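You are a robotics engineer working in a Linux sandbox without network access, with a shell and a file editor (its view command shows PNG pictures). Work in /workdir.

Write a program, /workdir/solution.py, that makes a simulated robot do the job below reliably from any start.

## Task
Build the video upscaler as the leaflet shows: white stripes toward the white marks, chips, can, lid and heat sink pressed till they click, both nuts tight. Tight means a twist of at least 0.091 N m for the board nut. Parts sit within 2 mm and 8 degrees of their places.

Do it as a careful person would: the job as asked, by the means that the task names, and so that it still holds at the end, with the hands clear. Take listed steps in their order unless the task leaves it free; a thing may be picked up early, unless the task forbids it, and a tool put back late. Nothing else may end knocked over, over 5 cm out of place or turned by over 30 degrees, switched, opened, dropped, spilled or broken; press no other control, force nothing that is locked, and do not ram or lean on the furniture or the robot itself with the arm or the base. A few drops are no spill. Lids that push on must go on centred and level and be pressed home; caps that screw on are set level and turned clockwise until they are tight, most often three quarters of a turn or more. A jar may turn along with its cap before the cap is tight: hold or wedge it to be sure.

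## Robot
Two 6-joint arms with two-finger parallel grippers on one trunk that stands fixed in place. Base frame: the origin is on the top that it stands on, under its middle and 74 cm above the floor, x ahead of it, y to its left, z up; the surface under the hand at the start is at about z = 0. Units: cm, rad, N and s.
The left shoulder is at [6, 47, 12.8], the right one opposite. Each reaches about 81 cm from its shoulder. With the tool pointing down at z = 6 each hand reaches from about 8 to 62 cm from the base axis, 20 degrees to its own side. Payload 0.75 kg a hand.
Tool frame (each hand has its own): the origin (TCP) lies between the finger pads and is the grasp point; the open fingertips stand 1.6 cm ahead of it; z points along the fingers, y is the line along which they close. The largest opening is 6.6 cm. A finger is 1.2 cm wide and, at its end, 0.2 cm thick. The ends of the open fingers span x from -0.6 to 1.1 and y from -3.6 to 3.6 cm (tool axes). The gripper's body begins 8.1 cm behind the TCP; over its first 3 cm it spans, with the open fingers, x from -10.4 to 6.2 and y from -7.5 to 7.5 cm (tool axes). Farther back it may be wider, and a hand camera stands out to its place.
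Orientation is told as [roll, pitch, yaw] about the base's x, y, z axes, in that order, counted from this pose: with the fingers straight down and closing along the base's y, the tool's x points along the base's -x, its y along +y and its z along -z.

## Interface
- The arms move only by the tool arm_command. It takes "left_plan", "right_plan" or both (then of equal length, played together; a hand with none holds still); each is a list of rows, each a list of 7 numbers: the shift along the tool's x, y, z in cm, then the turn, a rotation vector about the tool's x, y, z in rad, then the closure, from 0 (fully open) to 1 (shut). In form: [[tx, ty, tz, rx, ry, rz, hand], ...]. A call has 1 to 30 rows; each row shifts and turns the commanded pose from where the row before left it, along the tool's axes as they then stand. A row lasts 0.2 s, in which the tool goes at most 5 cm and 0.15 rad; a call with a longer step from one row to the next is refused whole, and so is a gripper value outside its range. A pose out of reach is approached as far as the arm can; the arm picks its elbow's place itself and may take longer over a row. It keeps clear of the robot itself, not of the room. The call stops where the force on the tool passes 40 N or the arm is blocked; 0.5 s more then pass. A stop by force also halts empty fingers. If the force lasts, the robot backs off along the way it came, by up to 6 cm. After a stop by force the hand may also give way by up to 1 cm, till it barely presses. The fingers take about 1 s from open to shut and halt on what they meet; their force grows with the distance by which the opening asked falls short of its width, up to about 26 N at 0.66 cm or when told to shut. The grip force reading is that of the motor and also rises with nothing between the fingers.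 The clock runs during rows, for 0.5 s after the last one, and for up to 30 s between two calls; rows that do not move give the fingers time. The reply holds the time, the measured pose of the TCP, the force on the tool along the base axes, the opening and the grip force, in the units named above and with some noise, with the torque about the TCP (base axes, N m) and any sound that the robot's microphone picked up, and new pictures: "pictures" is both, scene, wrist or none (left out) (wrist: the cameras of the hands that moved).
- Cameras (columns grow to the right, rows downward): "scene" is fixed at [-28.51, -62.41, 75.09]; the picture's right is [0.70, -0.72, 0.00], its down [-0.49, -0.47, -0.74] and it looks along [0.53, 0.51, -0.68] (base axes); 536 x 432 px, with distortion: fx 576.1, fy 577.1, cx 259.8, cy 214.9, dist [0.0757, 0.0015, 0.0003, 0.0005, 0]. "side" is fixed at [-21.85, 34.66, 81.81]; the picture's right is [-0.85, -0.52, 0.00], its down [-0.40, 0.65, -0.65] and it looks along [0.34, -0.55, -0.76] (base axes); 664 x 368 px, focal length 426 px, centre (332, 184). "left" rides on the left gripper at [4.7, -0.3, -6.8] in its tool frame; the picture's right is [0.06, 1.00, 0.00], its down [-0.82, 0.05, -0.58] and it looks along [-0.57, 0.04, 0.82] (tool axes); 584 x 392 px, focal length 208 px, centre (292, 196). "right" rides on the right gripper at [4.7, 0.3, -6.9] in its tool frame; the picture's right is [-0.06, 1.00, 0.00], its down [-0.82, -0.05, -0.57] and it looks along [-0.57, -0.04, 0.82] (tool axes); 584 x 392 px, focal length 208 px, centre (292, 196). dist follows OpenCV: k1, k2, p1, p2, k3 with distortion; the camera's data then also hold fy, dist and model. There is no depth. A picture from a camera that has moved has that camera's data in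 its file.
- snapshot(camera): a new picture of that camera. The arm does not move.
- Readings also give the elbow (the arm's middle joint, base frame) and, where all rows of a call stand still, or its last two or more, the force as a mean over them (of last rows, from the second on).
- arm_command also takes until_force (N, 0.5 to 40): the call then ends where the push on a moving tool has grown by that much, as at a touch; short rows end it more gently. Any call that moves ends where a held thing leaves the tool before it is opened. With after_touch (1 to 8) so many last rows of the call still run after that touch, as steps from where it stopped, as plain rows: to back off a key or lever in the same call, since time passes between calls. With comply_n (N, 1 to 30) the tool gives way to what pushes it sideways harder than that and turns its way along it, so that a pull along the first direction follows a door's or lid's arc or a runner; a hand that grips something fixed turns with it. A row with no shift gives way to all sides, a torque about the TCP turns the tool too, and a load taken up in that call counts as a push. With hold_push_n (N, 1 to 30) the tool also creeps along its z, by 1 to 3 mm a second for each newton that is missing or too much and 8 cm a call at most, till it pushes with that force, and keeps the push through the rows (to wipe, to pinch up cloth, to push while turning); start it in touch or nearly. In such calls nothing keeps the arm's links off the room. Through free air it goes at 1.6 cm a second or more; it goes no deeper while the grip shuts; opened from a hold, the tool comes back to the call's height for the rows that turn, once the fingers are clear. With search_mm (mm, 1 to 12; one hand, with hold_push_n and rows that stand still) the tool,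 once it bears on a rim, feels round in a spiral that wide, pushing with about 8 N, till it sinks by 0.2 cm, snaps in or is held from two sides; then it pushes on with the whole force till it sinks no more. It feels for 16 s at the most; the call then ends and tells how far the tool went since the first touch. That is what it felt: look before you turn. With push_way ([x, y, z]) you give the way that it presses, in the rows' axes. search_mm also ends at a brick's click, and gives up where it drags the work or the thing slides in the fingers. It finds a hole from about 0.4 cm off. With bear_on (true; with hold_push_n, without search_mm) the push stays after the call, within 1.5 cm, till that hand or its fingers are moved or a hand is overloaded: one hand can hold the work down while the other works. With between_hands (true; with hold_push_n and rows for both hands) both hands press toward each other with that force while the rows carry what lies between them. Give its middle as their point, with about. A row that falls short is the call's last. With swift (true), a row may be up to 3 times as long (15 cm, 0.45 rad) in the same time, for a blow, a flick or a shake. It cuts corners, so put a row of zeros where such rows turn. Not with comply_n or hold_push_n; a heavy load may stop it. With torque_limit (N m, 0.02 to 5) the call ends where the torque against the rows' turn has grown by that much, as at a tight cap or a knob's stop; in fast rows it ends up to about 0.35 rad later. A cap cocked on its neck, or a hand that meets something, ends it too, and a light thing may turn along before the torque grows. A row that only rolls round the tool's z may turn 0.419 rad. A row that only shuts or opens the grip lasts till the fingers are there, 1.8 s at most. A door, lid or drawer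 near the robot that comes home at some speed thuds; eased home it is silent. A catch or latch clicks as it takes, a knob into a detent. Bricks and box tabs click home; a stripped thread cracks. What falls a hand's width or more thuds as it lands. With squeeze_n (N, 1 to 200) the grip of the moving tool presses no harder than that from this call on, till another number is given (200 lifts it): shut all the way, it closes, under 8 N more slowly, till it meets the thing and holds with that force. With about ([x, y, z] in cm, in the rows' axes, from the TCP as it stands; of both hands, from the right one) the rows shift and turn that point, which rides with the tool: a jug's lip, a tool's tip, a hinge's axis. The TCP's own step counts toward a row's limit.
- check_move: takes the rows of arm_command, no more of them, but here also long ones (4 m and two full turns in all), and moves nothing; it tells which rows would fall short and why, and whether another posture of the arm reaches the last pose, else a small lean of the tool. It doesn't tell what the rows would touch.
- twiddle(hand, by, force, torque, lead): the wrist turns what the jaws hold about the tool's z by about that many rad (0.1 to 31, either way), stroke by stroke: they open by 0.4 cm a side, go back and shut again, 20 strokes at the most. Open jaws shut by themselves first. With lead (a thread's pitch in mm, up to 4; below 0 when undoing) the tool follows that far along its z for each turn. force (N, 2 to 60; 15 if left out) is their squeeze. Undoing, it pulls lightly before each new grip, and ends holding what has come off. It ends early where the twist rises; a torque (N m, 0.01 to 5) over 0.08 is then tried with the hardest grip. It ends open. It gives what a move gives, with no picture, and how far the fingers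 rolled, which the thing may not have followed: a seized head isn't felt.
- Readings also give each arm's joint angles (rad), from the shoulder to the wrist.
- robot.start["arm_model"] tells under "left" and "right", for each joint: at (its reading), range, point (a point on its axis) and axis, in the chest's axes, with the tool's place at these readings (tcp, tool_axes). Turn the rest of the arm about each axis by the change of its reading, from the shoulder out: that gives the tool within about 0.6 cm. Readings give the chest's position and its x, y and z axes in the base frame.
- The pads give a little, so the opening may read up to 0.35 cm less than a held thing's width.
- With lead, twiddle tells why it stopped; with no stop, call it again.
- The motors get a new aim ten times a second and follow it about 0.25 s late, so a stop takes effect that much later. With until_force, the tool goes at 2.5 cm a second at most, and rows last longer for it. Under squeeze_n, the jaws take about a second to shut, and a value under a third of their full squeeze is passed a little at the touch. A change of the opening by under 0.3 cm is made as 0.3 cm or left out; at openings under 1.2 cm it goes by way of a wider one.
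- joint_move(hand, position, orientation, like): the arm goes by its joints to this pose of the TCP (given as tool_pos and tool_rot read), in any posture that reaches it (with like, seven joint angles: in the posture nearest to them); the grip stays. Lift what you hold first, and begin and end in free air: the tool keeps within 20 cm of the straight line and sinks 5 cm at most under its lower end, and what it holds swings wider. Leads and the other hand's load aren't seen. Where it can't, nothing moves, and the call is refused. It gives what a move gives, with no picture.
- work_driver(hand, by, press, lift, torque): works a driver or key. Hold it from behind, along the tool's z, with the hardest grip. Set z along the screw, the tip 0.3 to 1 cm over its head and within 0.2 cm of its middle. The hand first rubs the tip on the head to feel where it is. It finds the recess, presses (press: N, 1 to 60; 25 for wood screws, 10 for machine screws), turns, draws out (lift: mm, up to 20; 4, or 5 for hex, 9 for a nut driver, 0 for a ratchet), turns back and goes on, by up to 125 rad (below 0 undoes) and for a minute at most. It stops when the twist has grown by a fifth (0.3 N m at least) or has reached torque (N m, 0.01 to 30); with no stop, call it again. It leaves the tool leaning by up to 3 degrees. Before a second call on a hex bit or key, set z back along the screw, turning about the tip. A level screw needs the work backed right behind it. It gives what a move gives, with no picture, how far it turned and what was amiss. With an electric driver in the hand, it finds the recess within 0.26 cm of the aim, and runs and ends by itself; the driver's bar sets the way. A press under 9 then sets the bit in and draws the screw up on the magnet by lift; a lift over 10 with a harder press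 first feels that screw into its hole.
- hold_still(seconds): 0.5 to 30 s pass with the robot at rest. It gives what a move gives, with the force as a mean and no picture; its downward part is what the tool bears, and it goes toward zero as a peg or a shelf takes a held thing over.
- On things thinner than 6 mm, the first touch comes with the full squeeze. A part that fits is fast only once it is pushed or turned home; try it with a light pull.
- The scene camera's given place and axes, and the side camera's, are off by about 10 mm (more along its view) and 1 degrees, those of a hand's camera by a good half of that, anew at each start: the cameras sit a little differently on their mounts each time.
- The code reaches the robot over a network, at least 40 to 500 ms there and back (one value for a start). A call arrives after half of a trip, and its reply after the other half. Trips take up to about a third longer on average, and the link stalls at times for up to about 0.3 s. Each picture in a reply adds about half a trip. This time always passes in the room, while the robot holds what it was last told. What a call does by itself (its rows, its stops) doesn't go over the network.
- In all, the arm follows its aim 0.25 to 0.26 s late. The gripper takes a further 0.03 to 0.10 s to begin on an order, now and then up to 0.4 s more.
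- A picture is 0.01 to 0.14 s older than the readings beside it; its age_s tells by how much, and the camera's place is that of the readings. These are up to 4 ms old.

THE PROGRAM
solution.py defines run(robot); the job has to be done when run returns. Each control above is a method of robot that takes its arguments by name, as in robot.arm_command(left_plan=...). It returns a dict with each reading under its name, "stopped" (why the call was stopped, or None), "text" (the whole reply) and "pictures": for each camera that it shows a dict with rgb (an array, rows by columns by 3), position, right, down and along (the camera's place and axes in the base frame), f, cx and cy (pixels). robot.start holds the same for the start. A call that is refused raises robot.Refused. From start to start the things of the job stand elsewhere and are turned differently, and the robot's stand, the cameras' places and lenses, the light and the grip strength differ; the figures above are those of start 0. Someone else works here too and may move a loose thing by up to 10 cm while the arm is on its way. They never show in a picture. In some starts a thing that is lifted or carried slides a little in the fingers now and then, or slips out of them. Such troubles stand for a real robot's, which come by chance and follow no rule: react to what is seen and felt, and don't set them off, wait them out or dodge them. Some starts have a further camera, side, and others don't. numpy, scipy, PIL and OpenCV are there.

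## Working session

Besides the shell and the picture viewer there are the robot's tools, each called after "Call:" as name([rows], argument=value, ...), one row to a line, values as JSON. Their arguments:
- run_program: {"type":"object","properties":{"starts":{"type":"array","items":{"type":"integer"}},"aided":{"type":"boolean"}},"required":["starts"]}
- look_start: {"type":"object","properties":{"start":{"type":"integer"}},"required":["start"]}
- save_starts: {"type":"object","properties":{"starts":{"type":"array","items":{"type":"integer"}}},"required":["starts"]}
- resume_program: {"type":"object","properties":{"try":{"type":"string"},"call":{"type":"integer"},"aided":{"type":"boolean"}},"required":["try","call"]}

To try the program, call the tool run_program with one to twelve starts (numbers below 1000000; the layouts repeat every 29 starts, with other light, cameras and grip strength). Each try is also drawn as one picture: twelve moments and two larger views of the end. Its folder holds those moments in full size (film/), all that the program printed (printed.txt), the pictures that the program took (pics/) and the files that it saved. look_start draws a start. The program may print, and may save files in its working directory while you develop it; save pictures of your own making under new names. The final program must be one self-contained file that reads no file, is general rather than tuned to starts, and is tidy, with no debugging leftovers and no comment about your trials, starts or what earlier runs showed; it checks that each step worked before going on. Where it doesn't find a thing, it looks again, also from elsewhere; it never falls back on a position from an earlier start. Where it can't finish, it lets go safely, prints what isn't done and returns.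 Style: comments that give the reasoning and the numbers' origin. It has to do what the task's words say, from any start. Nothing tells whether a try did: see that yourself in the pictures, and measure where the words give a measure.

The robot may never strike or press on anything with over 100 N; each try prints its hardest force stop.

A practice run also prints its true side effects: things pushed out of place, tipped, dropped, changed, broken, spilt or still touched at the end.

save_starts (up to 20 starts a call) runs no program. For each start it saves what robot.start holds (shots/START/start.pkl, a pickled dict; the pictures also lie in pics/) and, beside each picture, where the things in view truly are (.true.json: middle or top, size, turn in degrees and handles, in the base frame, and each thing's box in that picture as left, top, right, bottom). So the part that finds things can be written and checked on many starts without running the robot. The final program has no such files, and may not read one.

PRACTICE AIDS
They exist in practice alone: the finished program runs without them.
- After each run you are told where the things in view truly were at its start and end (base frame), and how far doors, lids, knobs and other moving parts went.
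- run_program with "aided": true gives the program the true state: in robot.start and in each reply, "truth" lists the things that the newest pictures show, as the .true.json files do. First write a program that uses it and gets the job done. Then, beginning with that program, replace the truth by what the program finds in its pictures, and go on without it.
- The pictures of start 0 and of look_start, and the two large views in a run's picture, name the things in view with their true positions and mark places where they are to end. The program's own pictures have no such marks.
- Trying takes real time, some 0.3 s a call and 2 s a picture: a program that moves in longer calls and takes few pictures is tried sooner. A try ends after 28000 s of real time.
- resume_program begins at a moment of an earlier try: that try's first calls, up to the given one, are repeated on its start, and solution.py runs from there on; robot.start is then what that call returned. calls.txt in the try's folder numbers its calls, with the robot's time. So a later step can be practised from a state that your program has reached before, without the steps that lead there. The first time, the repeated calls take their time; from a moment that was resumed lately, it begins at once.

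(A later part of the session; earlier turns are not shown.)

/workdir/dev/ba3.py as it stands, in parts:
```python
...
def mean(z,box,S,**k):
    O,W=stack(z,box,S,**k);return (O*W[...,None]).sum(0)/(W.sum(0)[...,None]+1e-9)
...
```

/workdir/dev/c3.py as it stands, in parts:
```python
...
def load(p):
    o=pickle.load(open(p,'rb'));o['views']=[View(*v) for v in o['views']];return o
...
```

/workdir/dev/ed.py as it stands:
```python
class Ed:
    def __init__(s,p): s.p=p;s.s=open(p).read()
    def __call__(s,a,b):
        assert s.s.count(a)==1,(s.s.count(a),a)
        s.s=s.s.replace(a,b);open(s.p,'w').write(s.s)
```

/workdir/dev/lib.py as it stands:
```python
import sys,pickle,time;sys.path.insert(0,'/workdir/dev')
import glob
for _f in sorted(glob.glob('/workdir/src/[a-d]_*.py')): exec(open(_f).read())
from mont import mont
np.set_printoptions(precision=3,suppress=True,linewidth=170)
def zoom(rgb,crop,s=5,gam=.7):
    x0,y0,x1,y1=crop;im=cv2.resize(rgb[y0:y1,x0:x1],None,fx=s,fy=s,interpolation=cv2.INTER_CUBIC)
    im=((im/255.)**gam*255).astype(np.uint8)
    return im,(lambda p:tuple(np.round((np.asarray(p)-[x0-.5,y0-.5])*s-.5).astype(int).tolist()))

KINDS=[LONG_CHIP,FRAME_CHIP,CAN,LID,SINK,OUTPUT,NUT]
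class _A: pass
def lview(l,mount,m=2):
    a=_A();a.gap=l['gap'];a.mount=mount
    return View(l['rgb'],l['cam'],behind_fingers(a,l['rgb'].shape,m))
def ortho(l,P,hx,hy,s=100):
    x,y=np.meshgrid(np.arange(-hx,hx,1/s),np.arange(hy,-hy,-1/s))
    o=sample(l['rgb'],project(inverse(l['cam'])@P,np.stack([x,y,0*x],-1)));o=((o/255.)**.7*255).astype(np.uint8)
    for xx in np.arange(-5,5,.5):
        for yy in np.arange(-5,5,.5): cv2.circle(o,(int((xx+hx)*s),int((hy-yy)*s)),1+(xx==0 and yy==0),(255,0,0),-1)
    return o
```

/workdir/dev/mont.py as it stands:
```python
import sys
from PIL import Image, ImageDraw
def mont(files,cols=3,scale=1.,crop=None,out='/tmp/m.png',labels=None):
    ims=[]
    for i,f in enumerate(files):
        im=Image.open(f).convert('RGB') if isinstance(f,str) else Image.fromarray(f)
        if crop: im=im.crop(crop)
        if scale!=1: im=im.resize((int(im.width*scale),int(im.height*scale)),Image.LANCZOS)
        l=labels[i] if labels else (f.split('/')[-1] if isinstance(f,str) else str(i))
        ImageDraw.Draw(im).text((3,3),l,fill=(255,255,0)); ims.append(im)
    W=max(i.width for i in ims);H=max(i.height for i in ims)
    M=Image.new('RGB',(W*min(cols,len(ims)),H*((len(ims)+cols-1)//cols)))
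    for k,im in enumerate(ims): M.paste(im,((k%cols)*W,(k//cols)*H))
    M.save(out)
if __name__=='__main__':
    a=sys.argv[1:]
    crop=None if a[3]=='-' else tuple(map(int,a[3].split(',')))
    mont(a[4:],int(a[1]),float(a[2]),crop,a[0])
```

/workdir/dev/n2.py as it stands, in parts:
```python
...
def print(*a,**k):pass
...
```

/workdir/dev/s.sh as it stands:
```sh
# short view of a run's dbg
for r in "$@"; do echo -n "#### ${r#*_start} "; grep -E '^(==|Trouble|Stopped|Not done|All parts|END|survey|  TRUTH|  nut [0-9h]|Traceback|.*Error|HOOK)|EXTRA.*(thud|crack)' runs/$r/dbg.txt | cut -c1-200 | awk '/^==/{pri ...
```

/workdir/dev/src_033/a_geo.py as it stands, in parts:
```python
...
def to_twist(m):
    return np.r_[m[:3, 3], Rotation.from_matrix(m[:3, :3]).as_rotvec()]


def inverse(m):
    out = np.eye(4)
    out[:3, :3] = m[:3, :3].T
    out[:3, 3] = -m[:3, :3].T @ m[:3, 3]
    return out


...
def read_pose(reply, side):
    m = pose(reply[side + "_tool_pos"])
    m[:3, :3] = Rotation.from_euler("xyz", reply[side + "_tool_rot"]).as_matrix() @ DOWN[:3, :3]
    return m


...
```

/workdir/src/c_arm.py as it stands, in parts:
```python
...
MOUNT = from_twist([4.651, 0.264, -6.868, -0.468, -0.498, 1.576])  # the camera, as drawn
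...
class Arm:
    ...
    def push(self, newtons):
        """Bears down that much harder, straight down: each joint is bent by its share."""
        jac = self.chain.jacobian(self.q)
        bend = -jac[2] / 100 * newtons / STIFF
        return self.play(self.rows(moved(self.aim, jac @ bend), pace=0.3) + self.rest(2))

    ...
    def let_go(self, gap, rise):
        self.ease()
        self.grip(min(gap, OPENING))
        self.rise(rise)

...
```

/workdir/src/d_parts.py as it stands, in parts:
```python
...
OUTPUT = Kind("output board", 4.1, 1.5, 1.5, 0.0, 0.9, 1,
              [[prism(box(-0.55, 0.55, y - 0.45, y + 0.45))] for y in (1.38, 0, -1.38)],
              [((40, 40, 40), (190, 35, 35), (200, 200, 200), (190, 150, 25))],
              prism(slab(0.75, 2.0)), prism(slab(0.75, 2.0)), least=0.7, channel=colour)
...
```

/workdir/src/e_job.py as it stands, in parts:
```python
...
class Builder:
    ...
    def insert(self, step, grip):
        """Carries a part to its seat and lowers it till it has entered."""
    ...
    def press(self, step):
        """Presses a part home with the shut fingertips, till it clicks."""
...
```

```bash
cd /workdir && sh dev/s.sh $(ls runs | grep ^034); awk '/^== shield/,/^== heat/' runs/034_start160/dbg.txt | cut -c1-700; awk '/^== clock/,/^== shield/' runs/034_start143/dbg.txt | grep -v '^  down' | cut -c1-200
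```

```text
#### 143 (7 0.29 0.64) lo fr fr cl sh he ou bo [n16 z4.38 h0.03 t0.129] bo [n16 z4.369 h-0.04 t0.128] OK END 1673.5
#### 154 (7 0.16 0.7) lo fr fr cl sh he Trouble: the heat sink has slid in the fingers
  TRUTH 588.7 [('upscal', [15.9, 1.3, 1.7], -88.0, 0), ('heat s', [20.4, -0.1, 6.2], -89.0, 1)]
ou bo [n16 z4.217 h-0.02 t0.158] bo [n16 z4.241 h0.03 t0.147] OK END 1366.2
#### 160 (7 0.16 0.8) lo fr fr cl sh he ou bo [n16 z4.38 h-0.03 t0.13] bo [n16 z4.403 h-0.01 t0.12] OK END 1642.5
#### 172 (7 0.2 0.65) lo fr fr cl sh he ou bo [n16 z4.4 h0.06 t0.124] bo [n16 z4.493 h-0.0 t0.125] OK END 1618.6
== shield lid 567.5
 cand shield lid 0.86 [  3.6 -20.9] -90 | 0.83 [  3.7 -20.9] -90 | 0.58 [ 15.1 -28.5] -4 | 0.56 [ 11.5 -38.9] -47 | 0.55 [ 12.8 -40.2] -47
 recog 0.68 -69 0.92 [  3.63  -20.878   1.2  ] -94.7
 recog 0.85 -49 0.86 [  3.656 -20.856   1.2  ] -94.5
 recog 0.88 -49 0.86 [  3.653 -20.877   1.244] -94.5
  down 10  (-4 12 129|2) (0 10 113|2) (4 7 106|3) (1 0 87|1) (-1 -10 69|1) (-1 -8 58|3) (-2 -4 46|2) (0 2 36|2) (-1 2 25|2) (-1 7 9|2) (0 6 -10|3) [-1. -3.  2.]
 pick z 1.24 closing [ 0.003  0.064 -0.005] held [ 0.016  0.014  0.138 -0.    -0.002 -0.   ] 0.88 2.92
  board 39 [-0.036 -0.021  0.031  0.     0.     0.   ]
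  in hand [0.004 0.    0.   ] 0.87 2.92
  down 16  (7 -16 174|1) (5 -11 164|1) (8 8 149|2) (-2 3 137|1) (-3 2 127|0) (-2 -5 105|0) (-1 -2 104|1) (-4 2 81|1) (-3 5 76|1) (-5 0 60|4) (-3 -2 47|2) (3 2 38|3) (3 0 23|1) (4 0 18|5) (2 1 18|9) (2 1 17|12) (2 1 16|14) [ 1. -1.  1.]
   EXTRA 648.5 snap None
== heat sink 650.7
== clock can 450.1
 cand clock can 0.82 [ -1.  -27.1] -90 | 0.82 [ -1.3 -23.9] -90 | 0.66 [ 13.1 -14.4] -81 | 0.65 [ 13.4 -16.9] -81 | 0.63 [ 24.3 -14.9] -4
 recog 0.58 -1 0.84 [ -1.262 -26.47    1.7  ] -83.2
 recog 0.59 -1 0.86 [ -1.472 -25.133   1.7  ] -81.1
 cand clock can 0.90 [ -0.4 -15.7] -90 | 0.81 [ -1.  -27.1] -90 | 0.66 [ 13.1 -14.4] -81 | 0.66 [ 15.3 -10.2] -175 | 0.65 [  8.4 -15. ] -81
  SHORT [ -0.362 -12.474   6.9  ] [-1.305  0.379 -0.326  0.005 -0.002 -0.002]
  reset [-0.009  0.08  -0.011  0.003  0.    -0.   ] None
  SHORT [ -0.362 -12.474   6.9  ] [-1.296  0.279 -0.335  0.002 -0.002 -0.002]
 recog 0.70 -59 0.72 [ -0.412 -15.698   1.7  ] -84.5
  SHORT [ -0.412 -15.698   5.3  ] [-1.276  0.213 -0.456 -0.004 -0.006  0.002]
  reset [-0.018  0.039 -0.001  0.001 -0.001 -0.   ] None
 recog 0.73 -60 0.85 [ -0.39  -15.735   1.7  ] -84.2
 recog 0.74 -61 0.84 [ -0.392 -15.71    1.651] -84.2
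 pick z 1.65 closing [-0.002 -0.003 -0.001] held [-0.062  0.035  0.068 -0.004  0.002 -0.001] 0.78 1.16
  board 34 [ 0.007 -0.006  0.064  0.008 -0.002 -0.001]
  in hand [ 0.004 -0.002 -0.   ] 0.73 1.16
  board 43 [ 0.012 -0.002  0.039  0.008 -0.004  0.001]
  feel 0.1
   EXTRA 629.4 snap None
  press  (3 8 17|13) (4 7 15|17) (2 7 16|17) (3 2 8|23) 0.08 [ 0.75 -0.52 22.77] 1
== shield lid 637.2
```

```bash
cd /workdir && python3 - <<'E'
import pickle,numpy as np
L=pickle.load(open('runs/034_start160/log.pkl','rb'))[0]
for l in L:
    if 600<l['t']<900 or l['t']>1600:
        print(l['t'],l['tag'][:6],[(u['centre'],u['yaw'],u['tilt']) for u in l['truth'] or [] if 'lid' in u['name']])
E
grep -n ' 64[0-9]\.\| 65[0-2]\.' runs/034_start160/calls.txt; echo; grep -B1 -A1 'snap' runs/03[234]*/dbg.txt | grep -A1 snap | grep '==' | wc -l;  grep -B1 -A1 'snap' runs/03[234]*/dbg.txt | grep -B2 '==' | cut -c1-30,200-600 | head -40
```

```text
617.2 shield [([4.0, -20.9, 0.8], -94.0, 0)]
624.2 shield [([16.5, 0.3, 3.5], -91.0, 1)]
654.0 heat s [([16.5, 0.4, 2.0], -91.0, 0)]
657.7 heat s [([16.5, 0.4, 2.0], -91.0, 0)]
661.7 heat s [([16.5, 0.4, 2.0], -91.0, 0)]
665.2 heat s [([16.5, 0.4, 2.0], -91.0, 0)]
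668.8 heat s [([16.5, 0.4, 2.0], -91.0, 0)]
673.2 heat s [([16.5, 0.4, 2.0], -91.0, 0)]
679.5 heat s [([16.5, 0.4, 2.0], -91.0, 0)]
682.9 heat s [([16.5, 0.4, 2.0], -91.0, 0)]
704.8 heat s [([16.5, 0.4, 2.0], -91.0, 0)]
711.8 heat s [([16.5, 0.4, 2.0], -91.0, 0)]
740.1 heat s [([16.5, 0.4, 2.0], -91.0, 0)]
764.8 heat s [([16.5, 0.4, 2.0], -91.0, 0)]
810.5 heat s [([16.5, 0.4, 2.0], -91.0, 0)]
842.3 output [([16.5, 0.4, 2.0], -91.0, 0)]
846.1 output [([16.5, 0.4, 2.0], -91.0, 0)]
849.9 output [([16.5, 0.4, 2.0], -91.0, 0)]
853.5 output [([16.5, 0.4, 2.0], -91.0, 0)]
857.1 output [([16.5, 0.4, 2.0], -91.0, 0)]
861.2 output [([16.5, 0.4, 2.0], -91.0, 0)]
867.3 output [([16.5, 0.4, 2.0], -91.0, 0)]
870.9 output [([16.5, 0.4, 2.0], -91.0, 0)]
892.5 output [([16.5, 0.4, 2.0], -91.0, 0)]
899.5 output [([16.5, 0.4, 2.0], -91.0, 0)]
1601.2 end [([16.4, 0.4, 2.0], -91.0, 0)]
1604.8 end [([16.4, 0.4, 2.0], -91.0, 0)]
1634.0 end [([14.2, 4.5, 2.0], -93.0, 0)]
1638.9 end [([14.2, 4.5, 2.0], -93.0, 0)]
402:402 640.9 s arm_command
403:403 642.1 s arm_command
404:404 643.2 s arm_command
405:405 644.8 s arm_command
406:406 647.0 s arm_command
407:407 648.5 s arm_command
408:408 650.7 s arm_command
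409:409 652.8 s arm_command

4
runs/032_start121/dbg.txt-  do2) (1 -3 42|2) (1 1 25|2) (2 0 18|8) (2 0 17|10) (3 0 16|13) [-3. -1.  2.]
runs/032_start121/dbg.txt:   E
runs/032_start121/dbg.txt-== h
--
runs/032_start135/dbg.txt-  do(2 3 15|8) (1 3 14|12) (1 3 13|14) [-5. -2.  2.]
runs/032_start135/dbg.txt:   E
runs/032_start135/dbg.txt-== f
--
runs/033_start145/dbg.txt-  do-4 50|2) (-5 -1 36|1) (-1 2 25|3) (-3 1 18|5) (-3 3 16|11) (-3 3 16|11) (-3 3 15|13) [-4.  4.  0.]
runs/033_start145/dbg.txt:   E
runs/033_start145/dbg.txt-== h
--
runs/034_start160/dbg.txt-  do1) (4 0 18|5) (2 1 18|9) (2 1 17|12) (2 1 16|14) [ 1. -1.  1.]
runs/034_start160/dbg.txt:   E
runs/034_start160/dbg.txt-== h
```

```bash
cd /workdir && cat > dev/endz.py <<'E'
import pickle,glob,sys,numpy as np
Z={'long':1.9,'fram':1.9,'cloc':2.0,'shie':1.8,'heat':2.9,'outp':2.9,'boar':3.0}
for r in sorted(sum([glob.glob('runs/%s*'%a) for a in sys.argv[1:]],[])):
    try: L=pickle.load(open(r+'/log.pkl','rb'))[0]
    except Exception: continue
    if L[-1]['tag']!='end': print(r,'unfinished');continue
    T=L[-1]['truth'] or []
    print(r[5:],len(T),[(u['name'][:5],u['centre'][2],u['tilt']) for u in T if u['name'][:4] in Z and (abs(u['centre'][2]-Z[u['name'][:4]])>.05 or u['tilt'])],end=' | ')
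E
python3 dev/endz.py 024 025 027 029 030 032 033 034; echo; for r in 032_start121 032_start135 033_start145; do grep -B1 -A1 snap runs/$r/dbg.txt | grep -B2 '==' | sed 's/.*\(.\{90\}\)$/\1/'; t=$(grep -B1 -A1 snap runs/$r/dbg.txt | grep -B1 '==' | head -1 | awk '{print $2}'); grep -B5 -A1 " $t s" runs/$r/calls.txt; done; grep -h -B1 snap runs/02[4-9]*/dbg.txt runs/03*/dbg.txt | grep -c '^  down'
```

```text
runs/024_start100 unfinished
024_start101 12 [] | runs/024_start103 unfinished
024_start104 12 [] | 024_start105 12 [] | 024_start106 12 [] | runs/024_start107 unfinished
024_start108 12 [] | 024_start110 12 [] | 024_start111 12 [] | 024_start114 12 [] | 024_start116 12 [] | runs/025_start100 unfinished
025_start102 12 [] | runs/025_start103 unfinished
025_start107 12 [] | 025_start109 12 [] | 025_start112 12 [] | 025_start113 12 [] | 025_start115 12 [] | 025_start116 12 [] | 025_start117 12 [] | 025_start118 12 [] | 025_start119 12 [] | runs/027_start100 unfinished
027_start103 12 [] | runs/027_start117 unfinished
027_start118 12 [] | 027_start120 12 [] | 027_start121 12 [] | 027_start122 12 [] | 027_start123 12 [] | 027_start124 12 [] | 027_start125 12 [] | 027_start126 12 [] | 027_start127 12 [] | runs/029_start100 unfinished
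runs/029_start103 unfinished
runs/029_start105 unfinished
runs/029_start107 unfinished
runs/029_start118 unfinished
runs/029_start122 unfinished
runs/030_start100 unfinished
runs/030_start103 unfinished
runs/030_start105 unfinished
runs/030_start118 unfinished
032_start100 12 [] | 032_start117 12 [] | 032_start121 12 [] | 032_start128 12 [] | runs/032_start129 unfinished
runs/032_start130 unfinished
032_start131 12 [] | 032_start132 12 [] | 032_start133 12 [] | runs/032_start134 unfinished
032_start135 12 [] | 032_start136 12 [] | 033_start129 12 [] | 033_start130 12 [] | 033_start134 12 [] | 033_start137 12 [] | 033_start138 12 [] | 033_start139 12 [] | 033_start140 12 [] | 033_start141 12 [] | 033_start142 12 [] | runs/033_start143 unfinished
033_start144 12 [] | 033_start145 12 [] | 034_start143 12 [] | 034_start154 12 [] | 034_start160 12 [('shiel', 2.0, 0)] | 034_start172 12 [] | 
 66|2) (2 -1 58|2) (1 -3 42|2) (1 1 25|2) (2 0 18|8) (2 0 17|10) (3 0 16|13) [-3. -1.  2.]
   EXTRA 766.3 snap None
== heat sink 769.8
538 759.8 s arm_command
539 760.8 s arm_command
540 761.8 s arm_command
541 762.9 s arm_command
542 764.3 s arm_command
543 766.3 s arm_command
544 767.7 s arm_command
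46|2) (6 -3 38|2) (6 -1 22|2) (4 -1 17|3) (2 3 15|8) (1 3 14|12) (1 3 13|14) [-5. -2.  2.]
   EXTRA 148.4 snap None
== frame store chip 153.9
88 142.6 s arm_command
89 143.7 s arm_command
90 144.8 s arm_command
91 145.8 s arm_command
92 146.9 s arm_command
93 148.4 s arm_command
94 150.5 s arm_command
 (-5 -1 36|1) (-1 2 25|3) (-3 1 18|5) (-3 3 16|11) (-3 3 16|11) (-3 3 15|13) [-4.  4.  0.]
   EXTRA 641.9 snap None
== heat sink 646.4
517 637.3 s arm_command
518 638.1 s arm_command
519 639.0 s arm_command
520 639.8 s arm_command
521 640.7 s arm_command
522 641.9 s arm_command
523 643.5 s arm_command
226
```

```bash
cd /workdir && python3 - <<'E'
import glob,re,numpy as np,collections
D=collections.defaultdict(list)
for f in sorted(glob.glob('runs/03[234]*/dbg.txt')):
    tag=None
    for line in open(f):
        if line.startswith('=='): tag=line[3:8]
        if line.startswith('  press'):
            m=re.findall(r'\((-?\d+) (-?\d+) (-?\d+)\|(-?\d+)\)',line)
            if len(m)>=2: D[tag].append((int(m[-2][2]),int(m[-1][2]),int(m[-1][3]),line.split()[-1]))
            else: print(f,line)
for k,v in D.items():
    a=np.array([x[:3] for x in v]);print(k,len(v),'before',np.percentile(a[:,0],[0,10,50,90,100]),'after',np.percentile(a[:,1],[0,10,50,90,100]),'drop',np.percentile(a[:,0]-a[:,1],[0,10,50,90,100]),'F',np.percentile(a[:,2],[0,50,100]),collections.Counter(x[3] for x in v))
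E
```

```text
runs/032_start131/dbg.txt   press  (-1 15 0|12) -0.0 [-0.99 -2.01 12.02] 1

runs/032_start134/dbg.txt   press  0.07 [ 1.7  3.5 12.9] 1

runs/032_start135/dbg.txt   press  (-8 8 1|11) 0.01 [-2.   -6.34 10.64] 1

runs/033_start129/dbg.txt   press  (-3 12 -1|11) -0.01 [ 0.01  2.73 11.41] 1

runs/033_start129/dbg.txt   press  (0 -1 4|13) 0.04 [ -1.3  -11.74  12.64] 1

runs/033_start138/dbg.txt   press  (-13 -4 1|14) 0.01 [-0.57  0.26 14.16] 1

runs/033_start138/dbg.txt   press  (5 4 2|14) 0.02 [ 1.14  1.63 14.34] 1

runs/033_start138/dbg.txt   press  (4 8 7|12) 0.07 [ 0.15  3.01 12.09] 1

runs/034_start160/dbg.txt   press  (4 2 1|14) 0.01 [-0.11 -2.38 14.18] 1

long  25 before [ 0.   5.4 12.  16.  19. ] after [-6. -3.  5.  8. 10.] drop [ 1.  4.  8. 11. 13.] F [11. 17. 24.] Counter({'1': 25})
frame 54 before [ 1.   5.3 10.  15.7 20. ] after [-5.  -2.   2.   6.7 10. ] drop [ 4.  5.  9. 11. 13.] F [13. 19. 24.] Counter({'1': 54})
clock 20 before [ 3.   5.9 11.5 15.1 17. ] after [-5.  -4.1  3.   7.1 11. ] drop [ 6.   7.   8.  10.1 11. ] F [14. 19. 24.] Counter({'1': 20})
shiel 17 before [ 8.   8.6 13.  18.4 22. ] after [ 1.  2.  5. 10. 13.] drop [ 5.   5.   7.   9.4 11. ] F [13. 19. 23.] Counter({'1': 17})
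heat  24 before [ 1.   5.3 10.  14.7 19. ] after [-5.  -3.7  1.5  6.7 11. ] drop [ 4.   7.   8.5 11.7 12. ] F [16. 21. 26.] Counter({'1': 24})
```

```bash
cd /workdir && python3 - <<'E'
import sys;sys.path.insert(0,'dev')
from ed import Ed
r=Ed('src/e_job.py')
r('''    def press(self, step):
        """Presses a part home with the shut fingertips, till it clicks."""
''','''    def press(self, step, clicked):
        """Presses a part home with the shut fingertips, till it clicks.

        One that has `clicked` on its way in is pressed too: the fingers may have lifted it again.
        """
''')
r('''        arm.let_go(0, 2.5)
        # A click may go unheard; a part that lies level with its seat under 33 N is home too.
        if arm.clicks > clicks:
            self.homes.append(height)
        elif height - np.mean(self.homes or [0]) > 0.07:
''','''        if arm.clicks > clicks:
            self.homes.append(height)
            arm.push(3)  # follows it all the way down
        arm.let_go(0, 2.5)
        # A click may go unheard; a part that lies level with its seat under 33 N is home too.
        if arm.clicks == clicks and not clicked and height - np.mean(self.homes or [0]) > 0.07:
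''')
r('''        elif kind is not OUTPUT and arm.clicks == clicks:
            self.press(step)
''','''        elif kind is not OUTPUT:
            self.press(step, arm.clicks > clicks)
''')
E
sed -n '/def fit(self/,/def persist/p' src/e_job.py; ls start0/pics; ls /workdir
```

```text
    def fit(self, step):
        arm, kind = self.arm, step.kind
        clicks = arm.clicks
        if not self.seated:
            if self.taken is None:
                self.bring_board_near()
            grip = self.pick(kind, self.find(kind) if self.taken is None else self.retrieve(kind))
            clicks = arm.clicks
            self.insert(step, grip)
            if kind is not NUT:
                arm.let_go(kind.width + SPARE, kind.depth + 1.8)
        elif kind is NUT:
            self.retake_nut(step, self.feel_and_leave(step))
        elif kind is OUTPUT:
            self.feel_and_leave(step)
        if kind is NUT:
            self.tighten(step)
        elif kind is not OUTPUT:
            self.press(step, arm.clicks > clicks)

    def persist(self, action, tries):
000_left.json
000_left.png
000_right.json
000_right.png
000_scene.json
000_scene.png
000_side.json
000_side.png
dbg.txt
dev
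m.png
mk.sh
pics
runs
shots
solution.py
src
src_v24
src_v27
start0
```

```bash
cd /workdir && cat > dev/cam.py <<'E'
exec(open('dev/lib.py').read())
import collections
C=collections.Counter();M=[]
for s in range(40):
    S=pickle.load(open(f'shots/{s}/start.pkl','rb'));p=S['pictures']['right']
    C[(p['rgb'].shape,p['f'],p['cx'],p['cy'],tuple(sorted(p)))]+=1
    cam=np.eye(4);cam[:3,:3]=np.array([p['right'],p['down'],p['along']]).T;cam[:3,3]=p['position']
    M.append(to_twist(inverse(read_pose(S,'right'))@cam))
print(C);M=np.array(M);print(M.mean(0),M.std(0),to_twist(MOUNT))
print([k for k in S])
E
python3 dev/cam.py; grep -h '^survey' runs/03[234]*/dbg.txt | cut -c1-170 | head -30
```

```text
Counter({((392, 584, 3), 207.8, 292.0, 196.0, ('age_s', 'along', 'cx', 'cy', 'down', 'f', 'position', 'rgb', 'right')): 40})
[ 4.693  0.295 -6.886 -0.469 -0.498  1.575] [0.082 0.08  0.018 0.001 0.001 0.001] [ 4.651  0.264 -6.868 -0.468 -0.498  1.576]
['stopped', 'text', 'time_s', 'left_tool_pos', 'left_tool_rot', 'left_ft_force', 'left_moment', 'left_finger_gap', 'left_finger_force', 'left_joint angles', 'left_elbow', 'right_tool_pos', 'right_tool_rot', 'right_ft_force', 'right_moment', 'right_finger_gap', 'right_finger_force', 'right_joint angles', 'right_elbow', 'chest position', 'chest axes', 'pictures', 'arm_model']
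survey 7 0.22 0.63 [ 0.     0.004  0.002 -0.017 -0.061  0.04 ] [ 0.051 -0.334  1.045  0.006 -0.002  0.002] [16.758 -0.31   1.4    0.     0.    -1.49 ]
survey 7 0.12 0.65 [ 0.     0.    -0.003 -0.019 -0.043 -0.036] [0.451 0.581 1.113 0.006 0.015 0.012] [18.614  3.762  1.4    0.     0.    -1.271]
survey 7 0.2 0.71 [-0.     0.006  0.002 -0.06  -0.022  0.025] [-0.057 -0.367 -0.292  0.009  0.002 -0.005] [18.242  0.998  1.4   -0.    -0.    -1.61 ]
survey 7 0.12 0.69 [ 0.     0.003 -0.001 -0.048  0.006 -0.001] [ 0.024  0.181 -0.388  0.005  0.006  0.003] [17.305  4.955  1.4    0.     0.    -1.361]
survey 7 0.2 0.73 [ 0.     0.005  0.001 -0.016 -0.057  0.038] [-0.163 -0.299 -0.741 -0.006  0.     0.004] [16.72  -0.315  1.4    0.     0.    -1.49 ]
survey 7 0.15 0.73 [ 0.    -0.002 -0.     0.056 -0.022 -0.025] [-0.066  0.197 -1.353 -0.003 -0.007  0.009] [18.53   3.698  1.4   -0.    -0.    -1.738]
survey 7 0.18 0.68 [ 0.    -0.     0.003 -0.007  0.012  0.039] [ 0.038 -0.04  -0.032  0.003 -0.002  0.001] [13.654  4.306  1.4   -0.    -0.    -1.651]
survey 7 0.16 0.71 [-0.     0.006 -0.003 -0.019 -0.047 -0.021] [ 0.022 -0.543 -0.135  0.001  0.001 -0.   ] [17.604  0.117  1.4    0.     0.    -1.385]
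survey 7 0.18 0.72 [ 0.    -0.003  0.005 -0.017  0.035 -0.006] [-0.34   0.279 -0.488 -0.012 -0.008  0.005] [17.392  3.883  1.4    0.     0.    -1.45 ]
survey 7 0.16 0.68 [-0.    -0.007  0.001  0.029 -0.009  0.006] [ 0.26  -0.119  0.141  0.012  0.004  0.002] [15.858  4.926  1.4   -0.    -0.    -1.771]
survey 7 0.15 0.68 [ 0.    -0.002  0.012 -0.009  0.016 -0.01 ] [-0.27  -0.209  0.245  0.001  0.005 -0.005] [18.332  4.62   1.4   -0.    -0.    -1.721]
survey 7 0.12 0.66 [-0.    -0.001  0.011 -0.047  0.001 -0.019] [ 0.036  0.026  0.149 -0.007 -0.002 -0.003] [17.497 -1.92   1.4    0.     0.    -1.539]
survey 7 0.19 0.72 [ 0.     0.008 -0.003 -0.017 -0.056  0.041] [-0.184 -0.309 -0.792 -0.009  0.001  0.004] [16.771 -0.256  1.4    0.     0.    -1.492]
survey 7 0.16 0.73 [ 0.    -0.001 -0.     0.056 -0.023 -0.026] [-0.065  0.223 -1.391 -0.004 -0.008  0.009] [18.542  3.713  1.4   -0.    -0.    -1.739]
survey 7 0.18 0.68 [ 0.    -0.007  0.     0.028 -0.01   0.006] [ 0.283 -0.1    0.145  0.013  0.004  0.002] [15.854  4.972  1.4   -0.    -0.    -1.77 ]
survey 7 0.18 0.68 [-0.     0.002  0.001 -0.018  0.009  0.03 ] [-0.22   0.38   0.086 -0.004  0.01   0.002] [16.831 -0.177  1.4   -0.    -0.    -1.665]
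survey 7 0.18 0.65 [ 0.     0.003  0.002 -0.013  0.031  0.007] [-0.419 -0.528  0.71  -0.004 -0.013  0.004] [14.978  1.017  1.4   -0.    -0.    -1.734]
survey 7 0.19 0.73 [ 0.     0.005 -0.005 -0.034 -0.022 -0.008] [ 0.17  -0.174 -0.479  0.005 -0.01   0.001] [19.93   0.02   1.4    0.     0.    -1.534]
survey 7 0.15 0.68 [-0.    -0.005  0.     0.055 -0.017  0.036] [-0.025  0.085  0.328 -0.011 -0.002 -0.003] [18.03   1.871  1.4   -0.    -0.    -2.182]
survey 7 0.17 0.7 [-0.    -0.002 -0.004 -0.     0.025 -0.003] [-0.006  0.005 -0.236 -0.007 -0.007 -0.   ] [14.722 -0.275  1.4   -0.    -0.    -1.691]
survey 7 0.17 0.65 [-0.     0.008 -0.01  -0.025 -0.005  0.02 ] [-0.493 -0.351  0.986  0.005  0.009 -0.008] [16.121 -1.137  1.4    0.     0.    -1.463]
survey 7 0.25 0.61 [ 0.    -0.01  -0.003  0.028  0.038  0.044] [-0.259 -0.473  0.196  0.003 -0.003  0.006] [12.731  7.791  1.4    0.     0.    -1.479]
survey 7 0.15 0.73 [-0.    -0.005  0.009 -0.013 -0.009  0.049] [-0.434  0.156 -0.504 -0.009  0.004  0.002] [18.534  4.987  1.4   -0.    -0.    -1.928]
survey 7 0.18 0.66 [-0.     0.009 -0.006 -0.037 -0.039 -0.031] [ 0.081  0.299  0.29  -0.006  0.003  0.001] [19.56   5.081  1.4   -0.    -0.    -2.056]
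survey 7 0.29 0.64 [ 0.    -0.01  -0.005  0.028  0.04   0.045] [-0.249 -0.472  0.22   0.003 -0.002  0.006] [12.734  7.805  1.4    0.     0.    -1.479]
survey 7 0.16 0.7 [-0.     0.006 -0.002 -0.006 -0.021  0.01 ] [-0.098 -0.327 -0.288  0.013 -0.007  0.007] [13.925 10.104  1.4   -0.    -0.    -1.614]
survey 7 0.16 0.8 [ 0.     0.001  0.    -0.006  0.013  0.043] [-0.093 -0.545 -1.152  0.002  0.01   0.005] [13.686  4.29   1.4   -0.    -0.    -1.653]
survey 7 0.2 0.65 [ 0.    -0.009 -0.004  0.03   0.039  0.038] [-0.451  0.613  0.421  0.007  0.004 -0.002] [12.681  7.797  1.4    0.     0.    -1.477]
```

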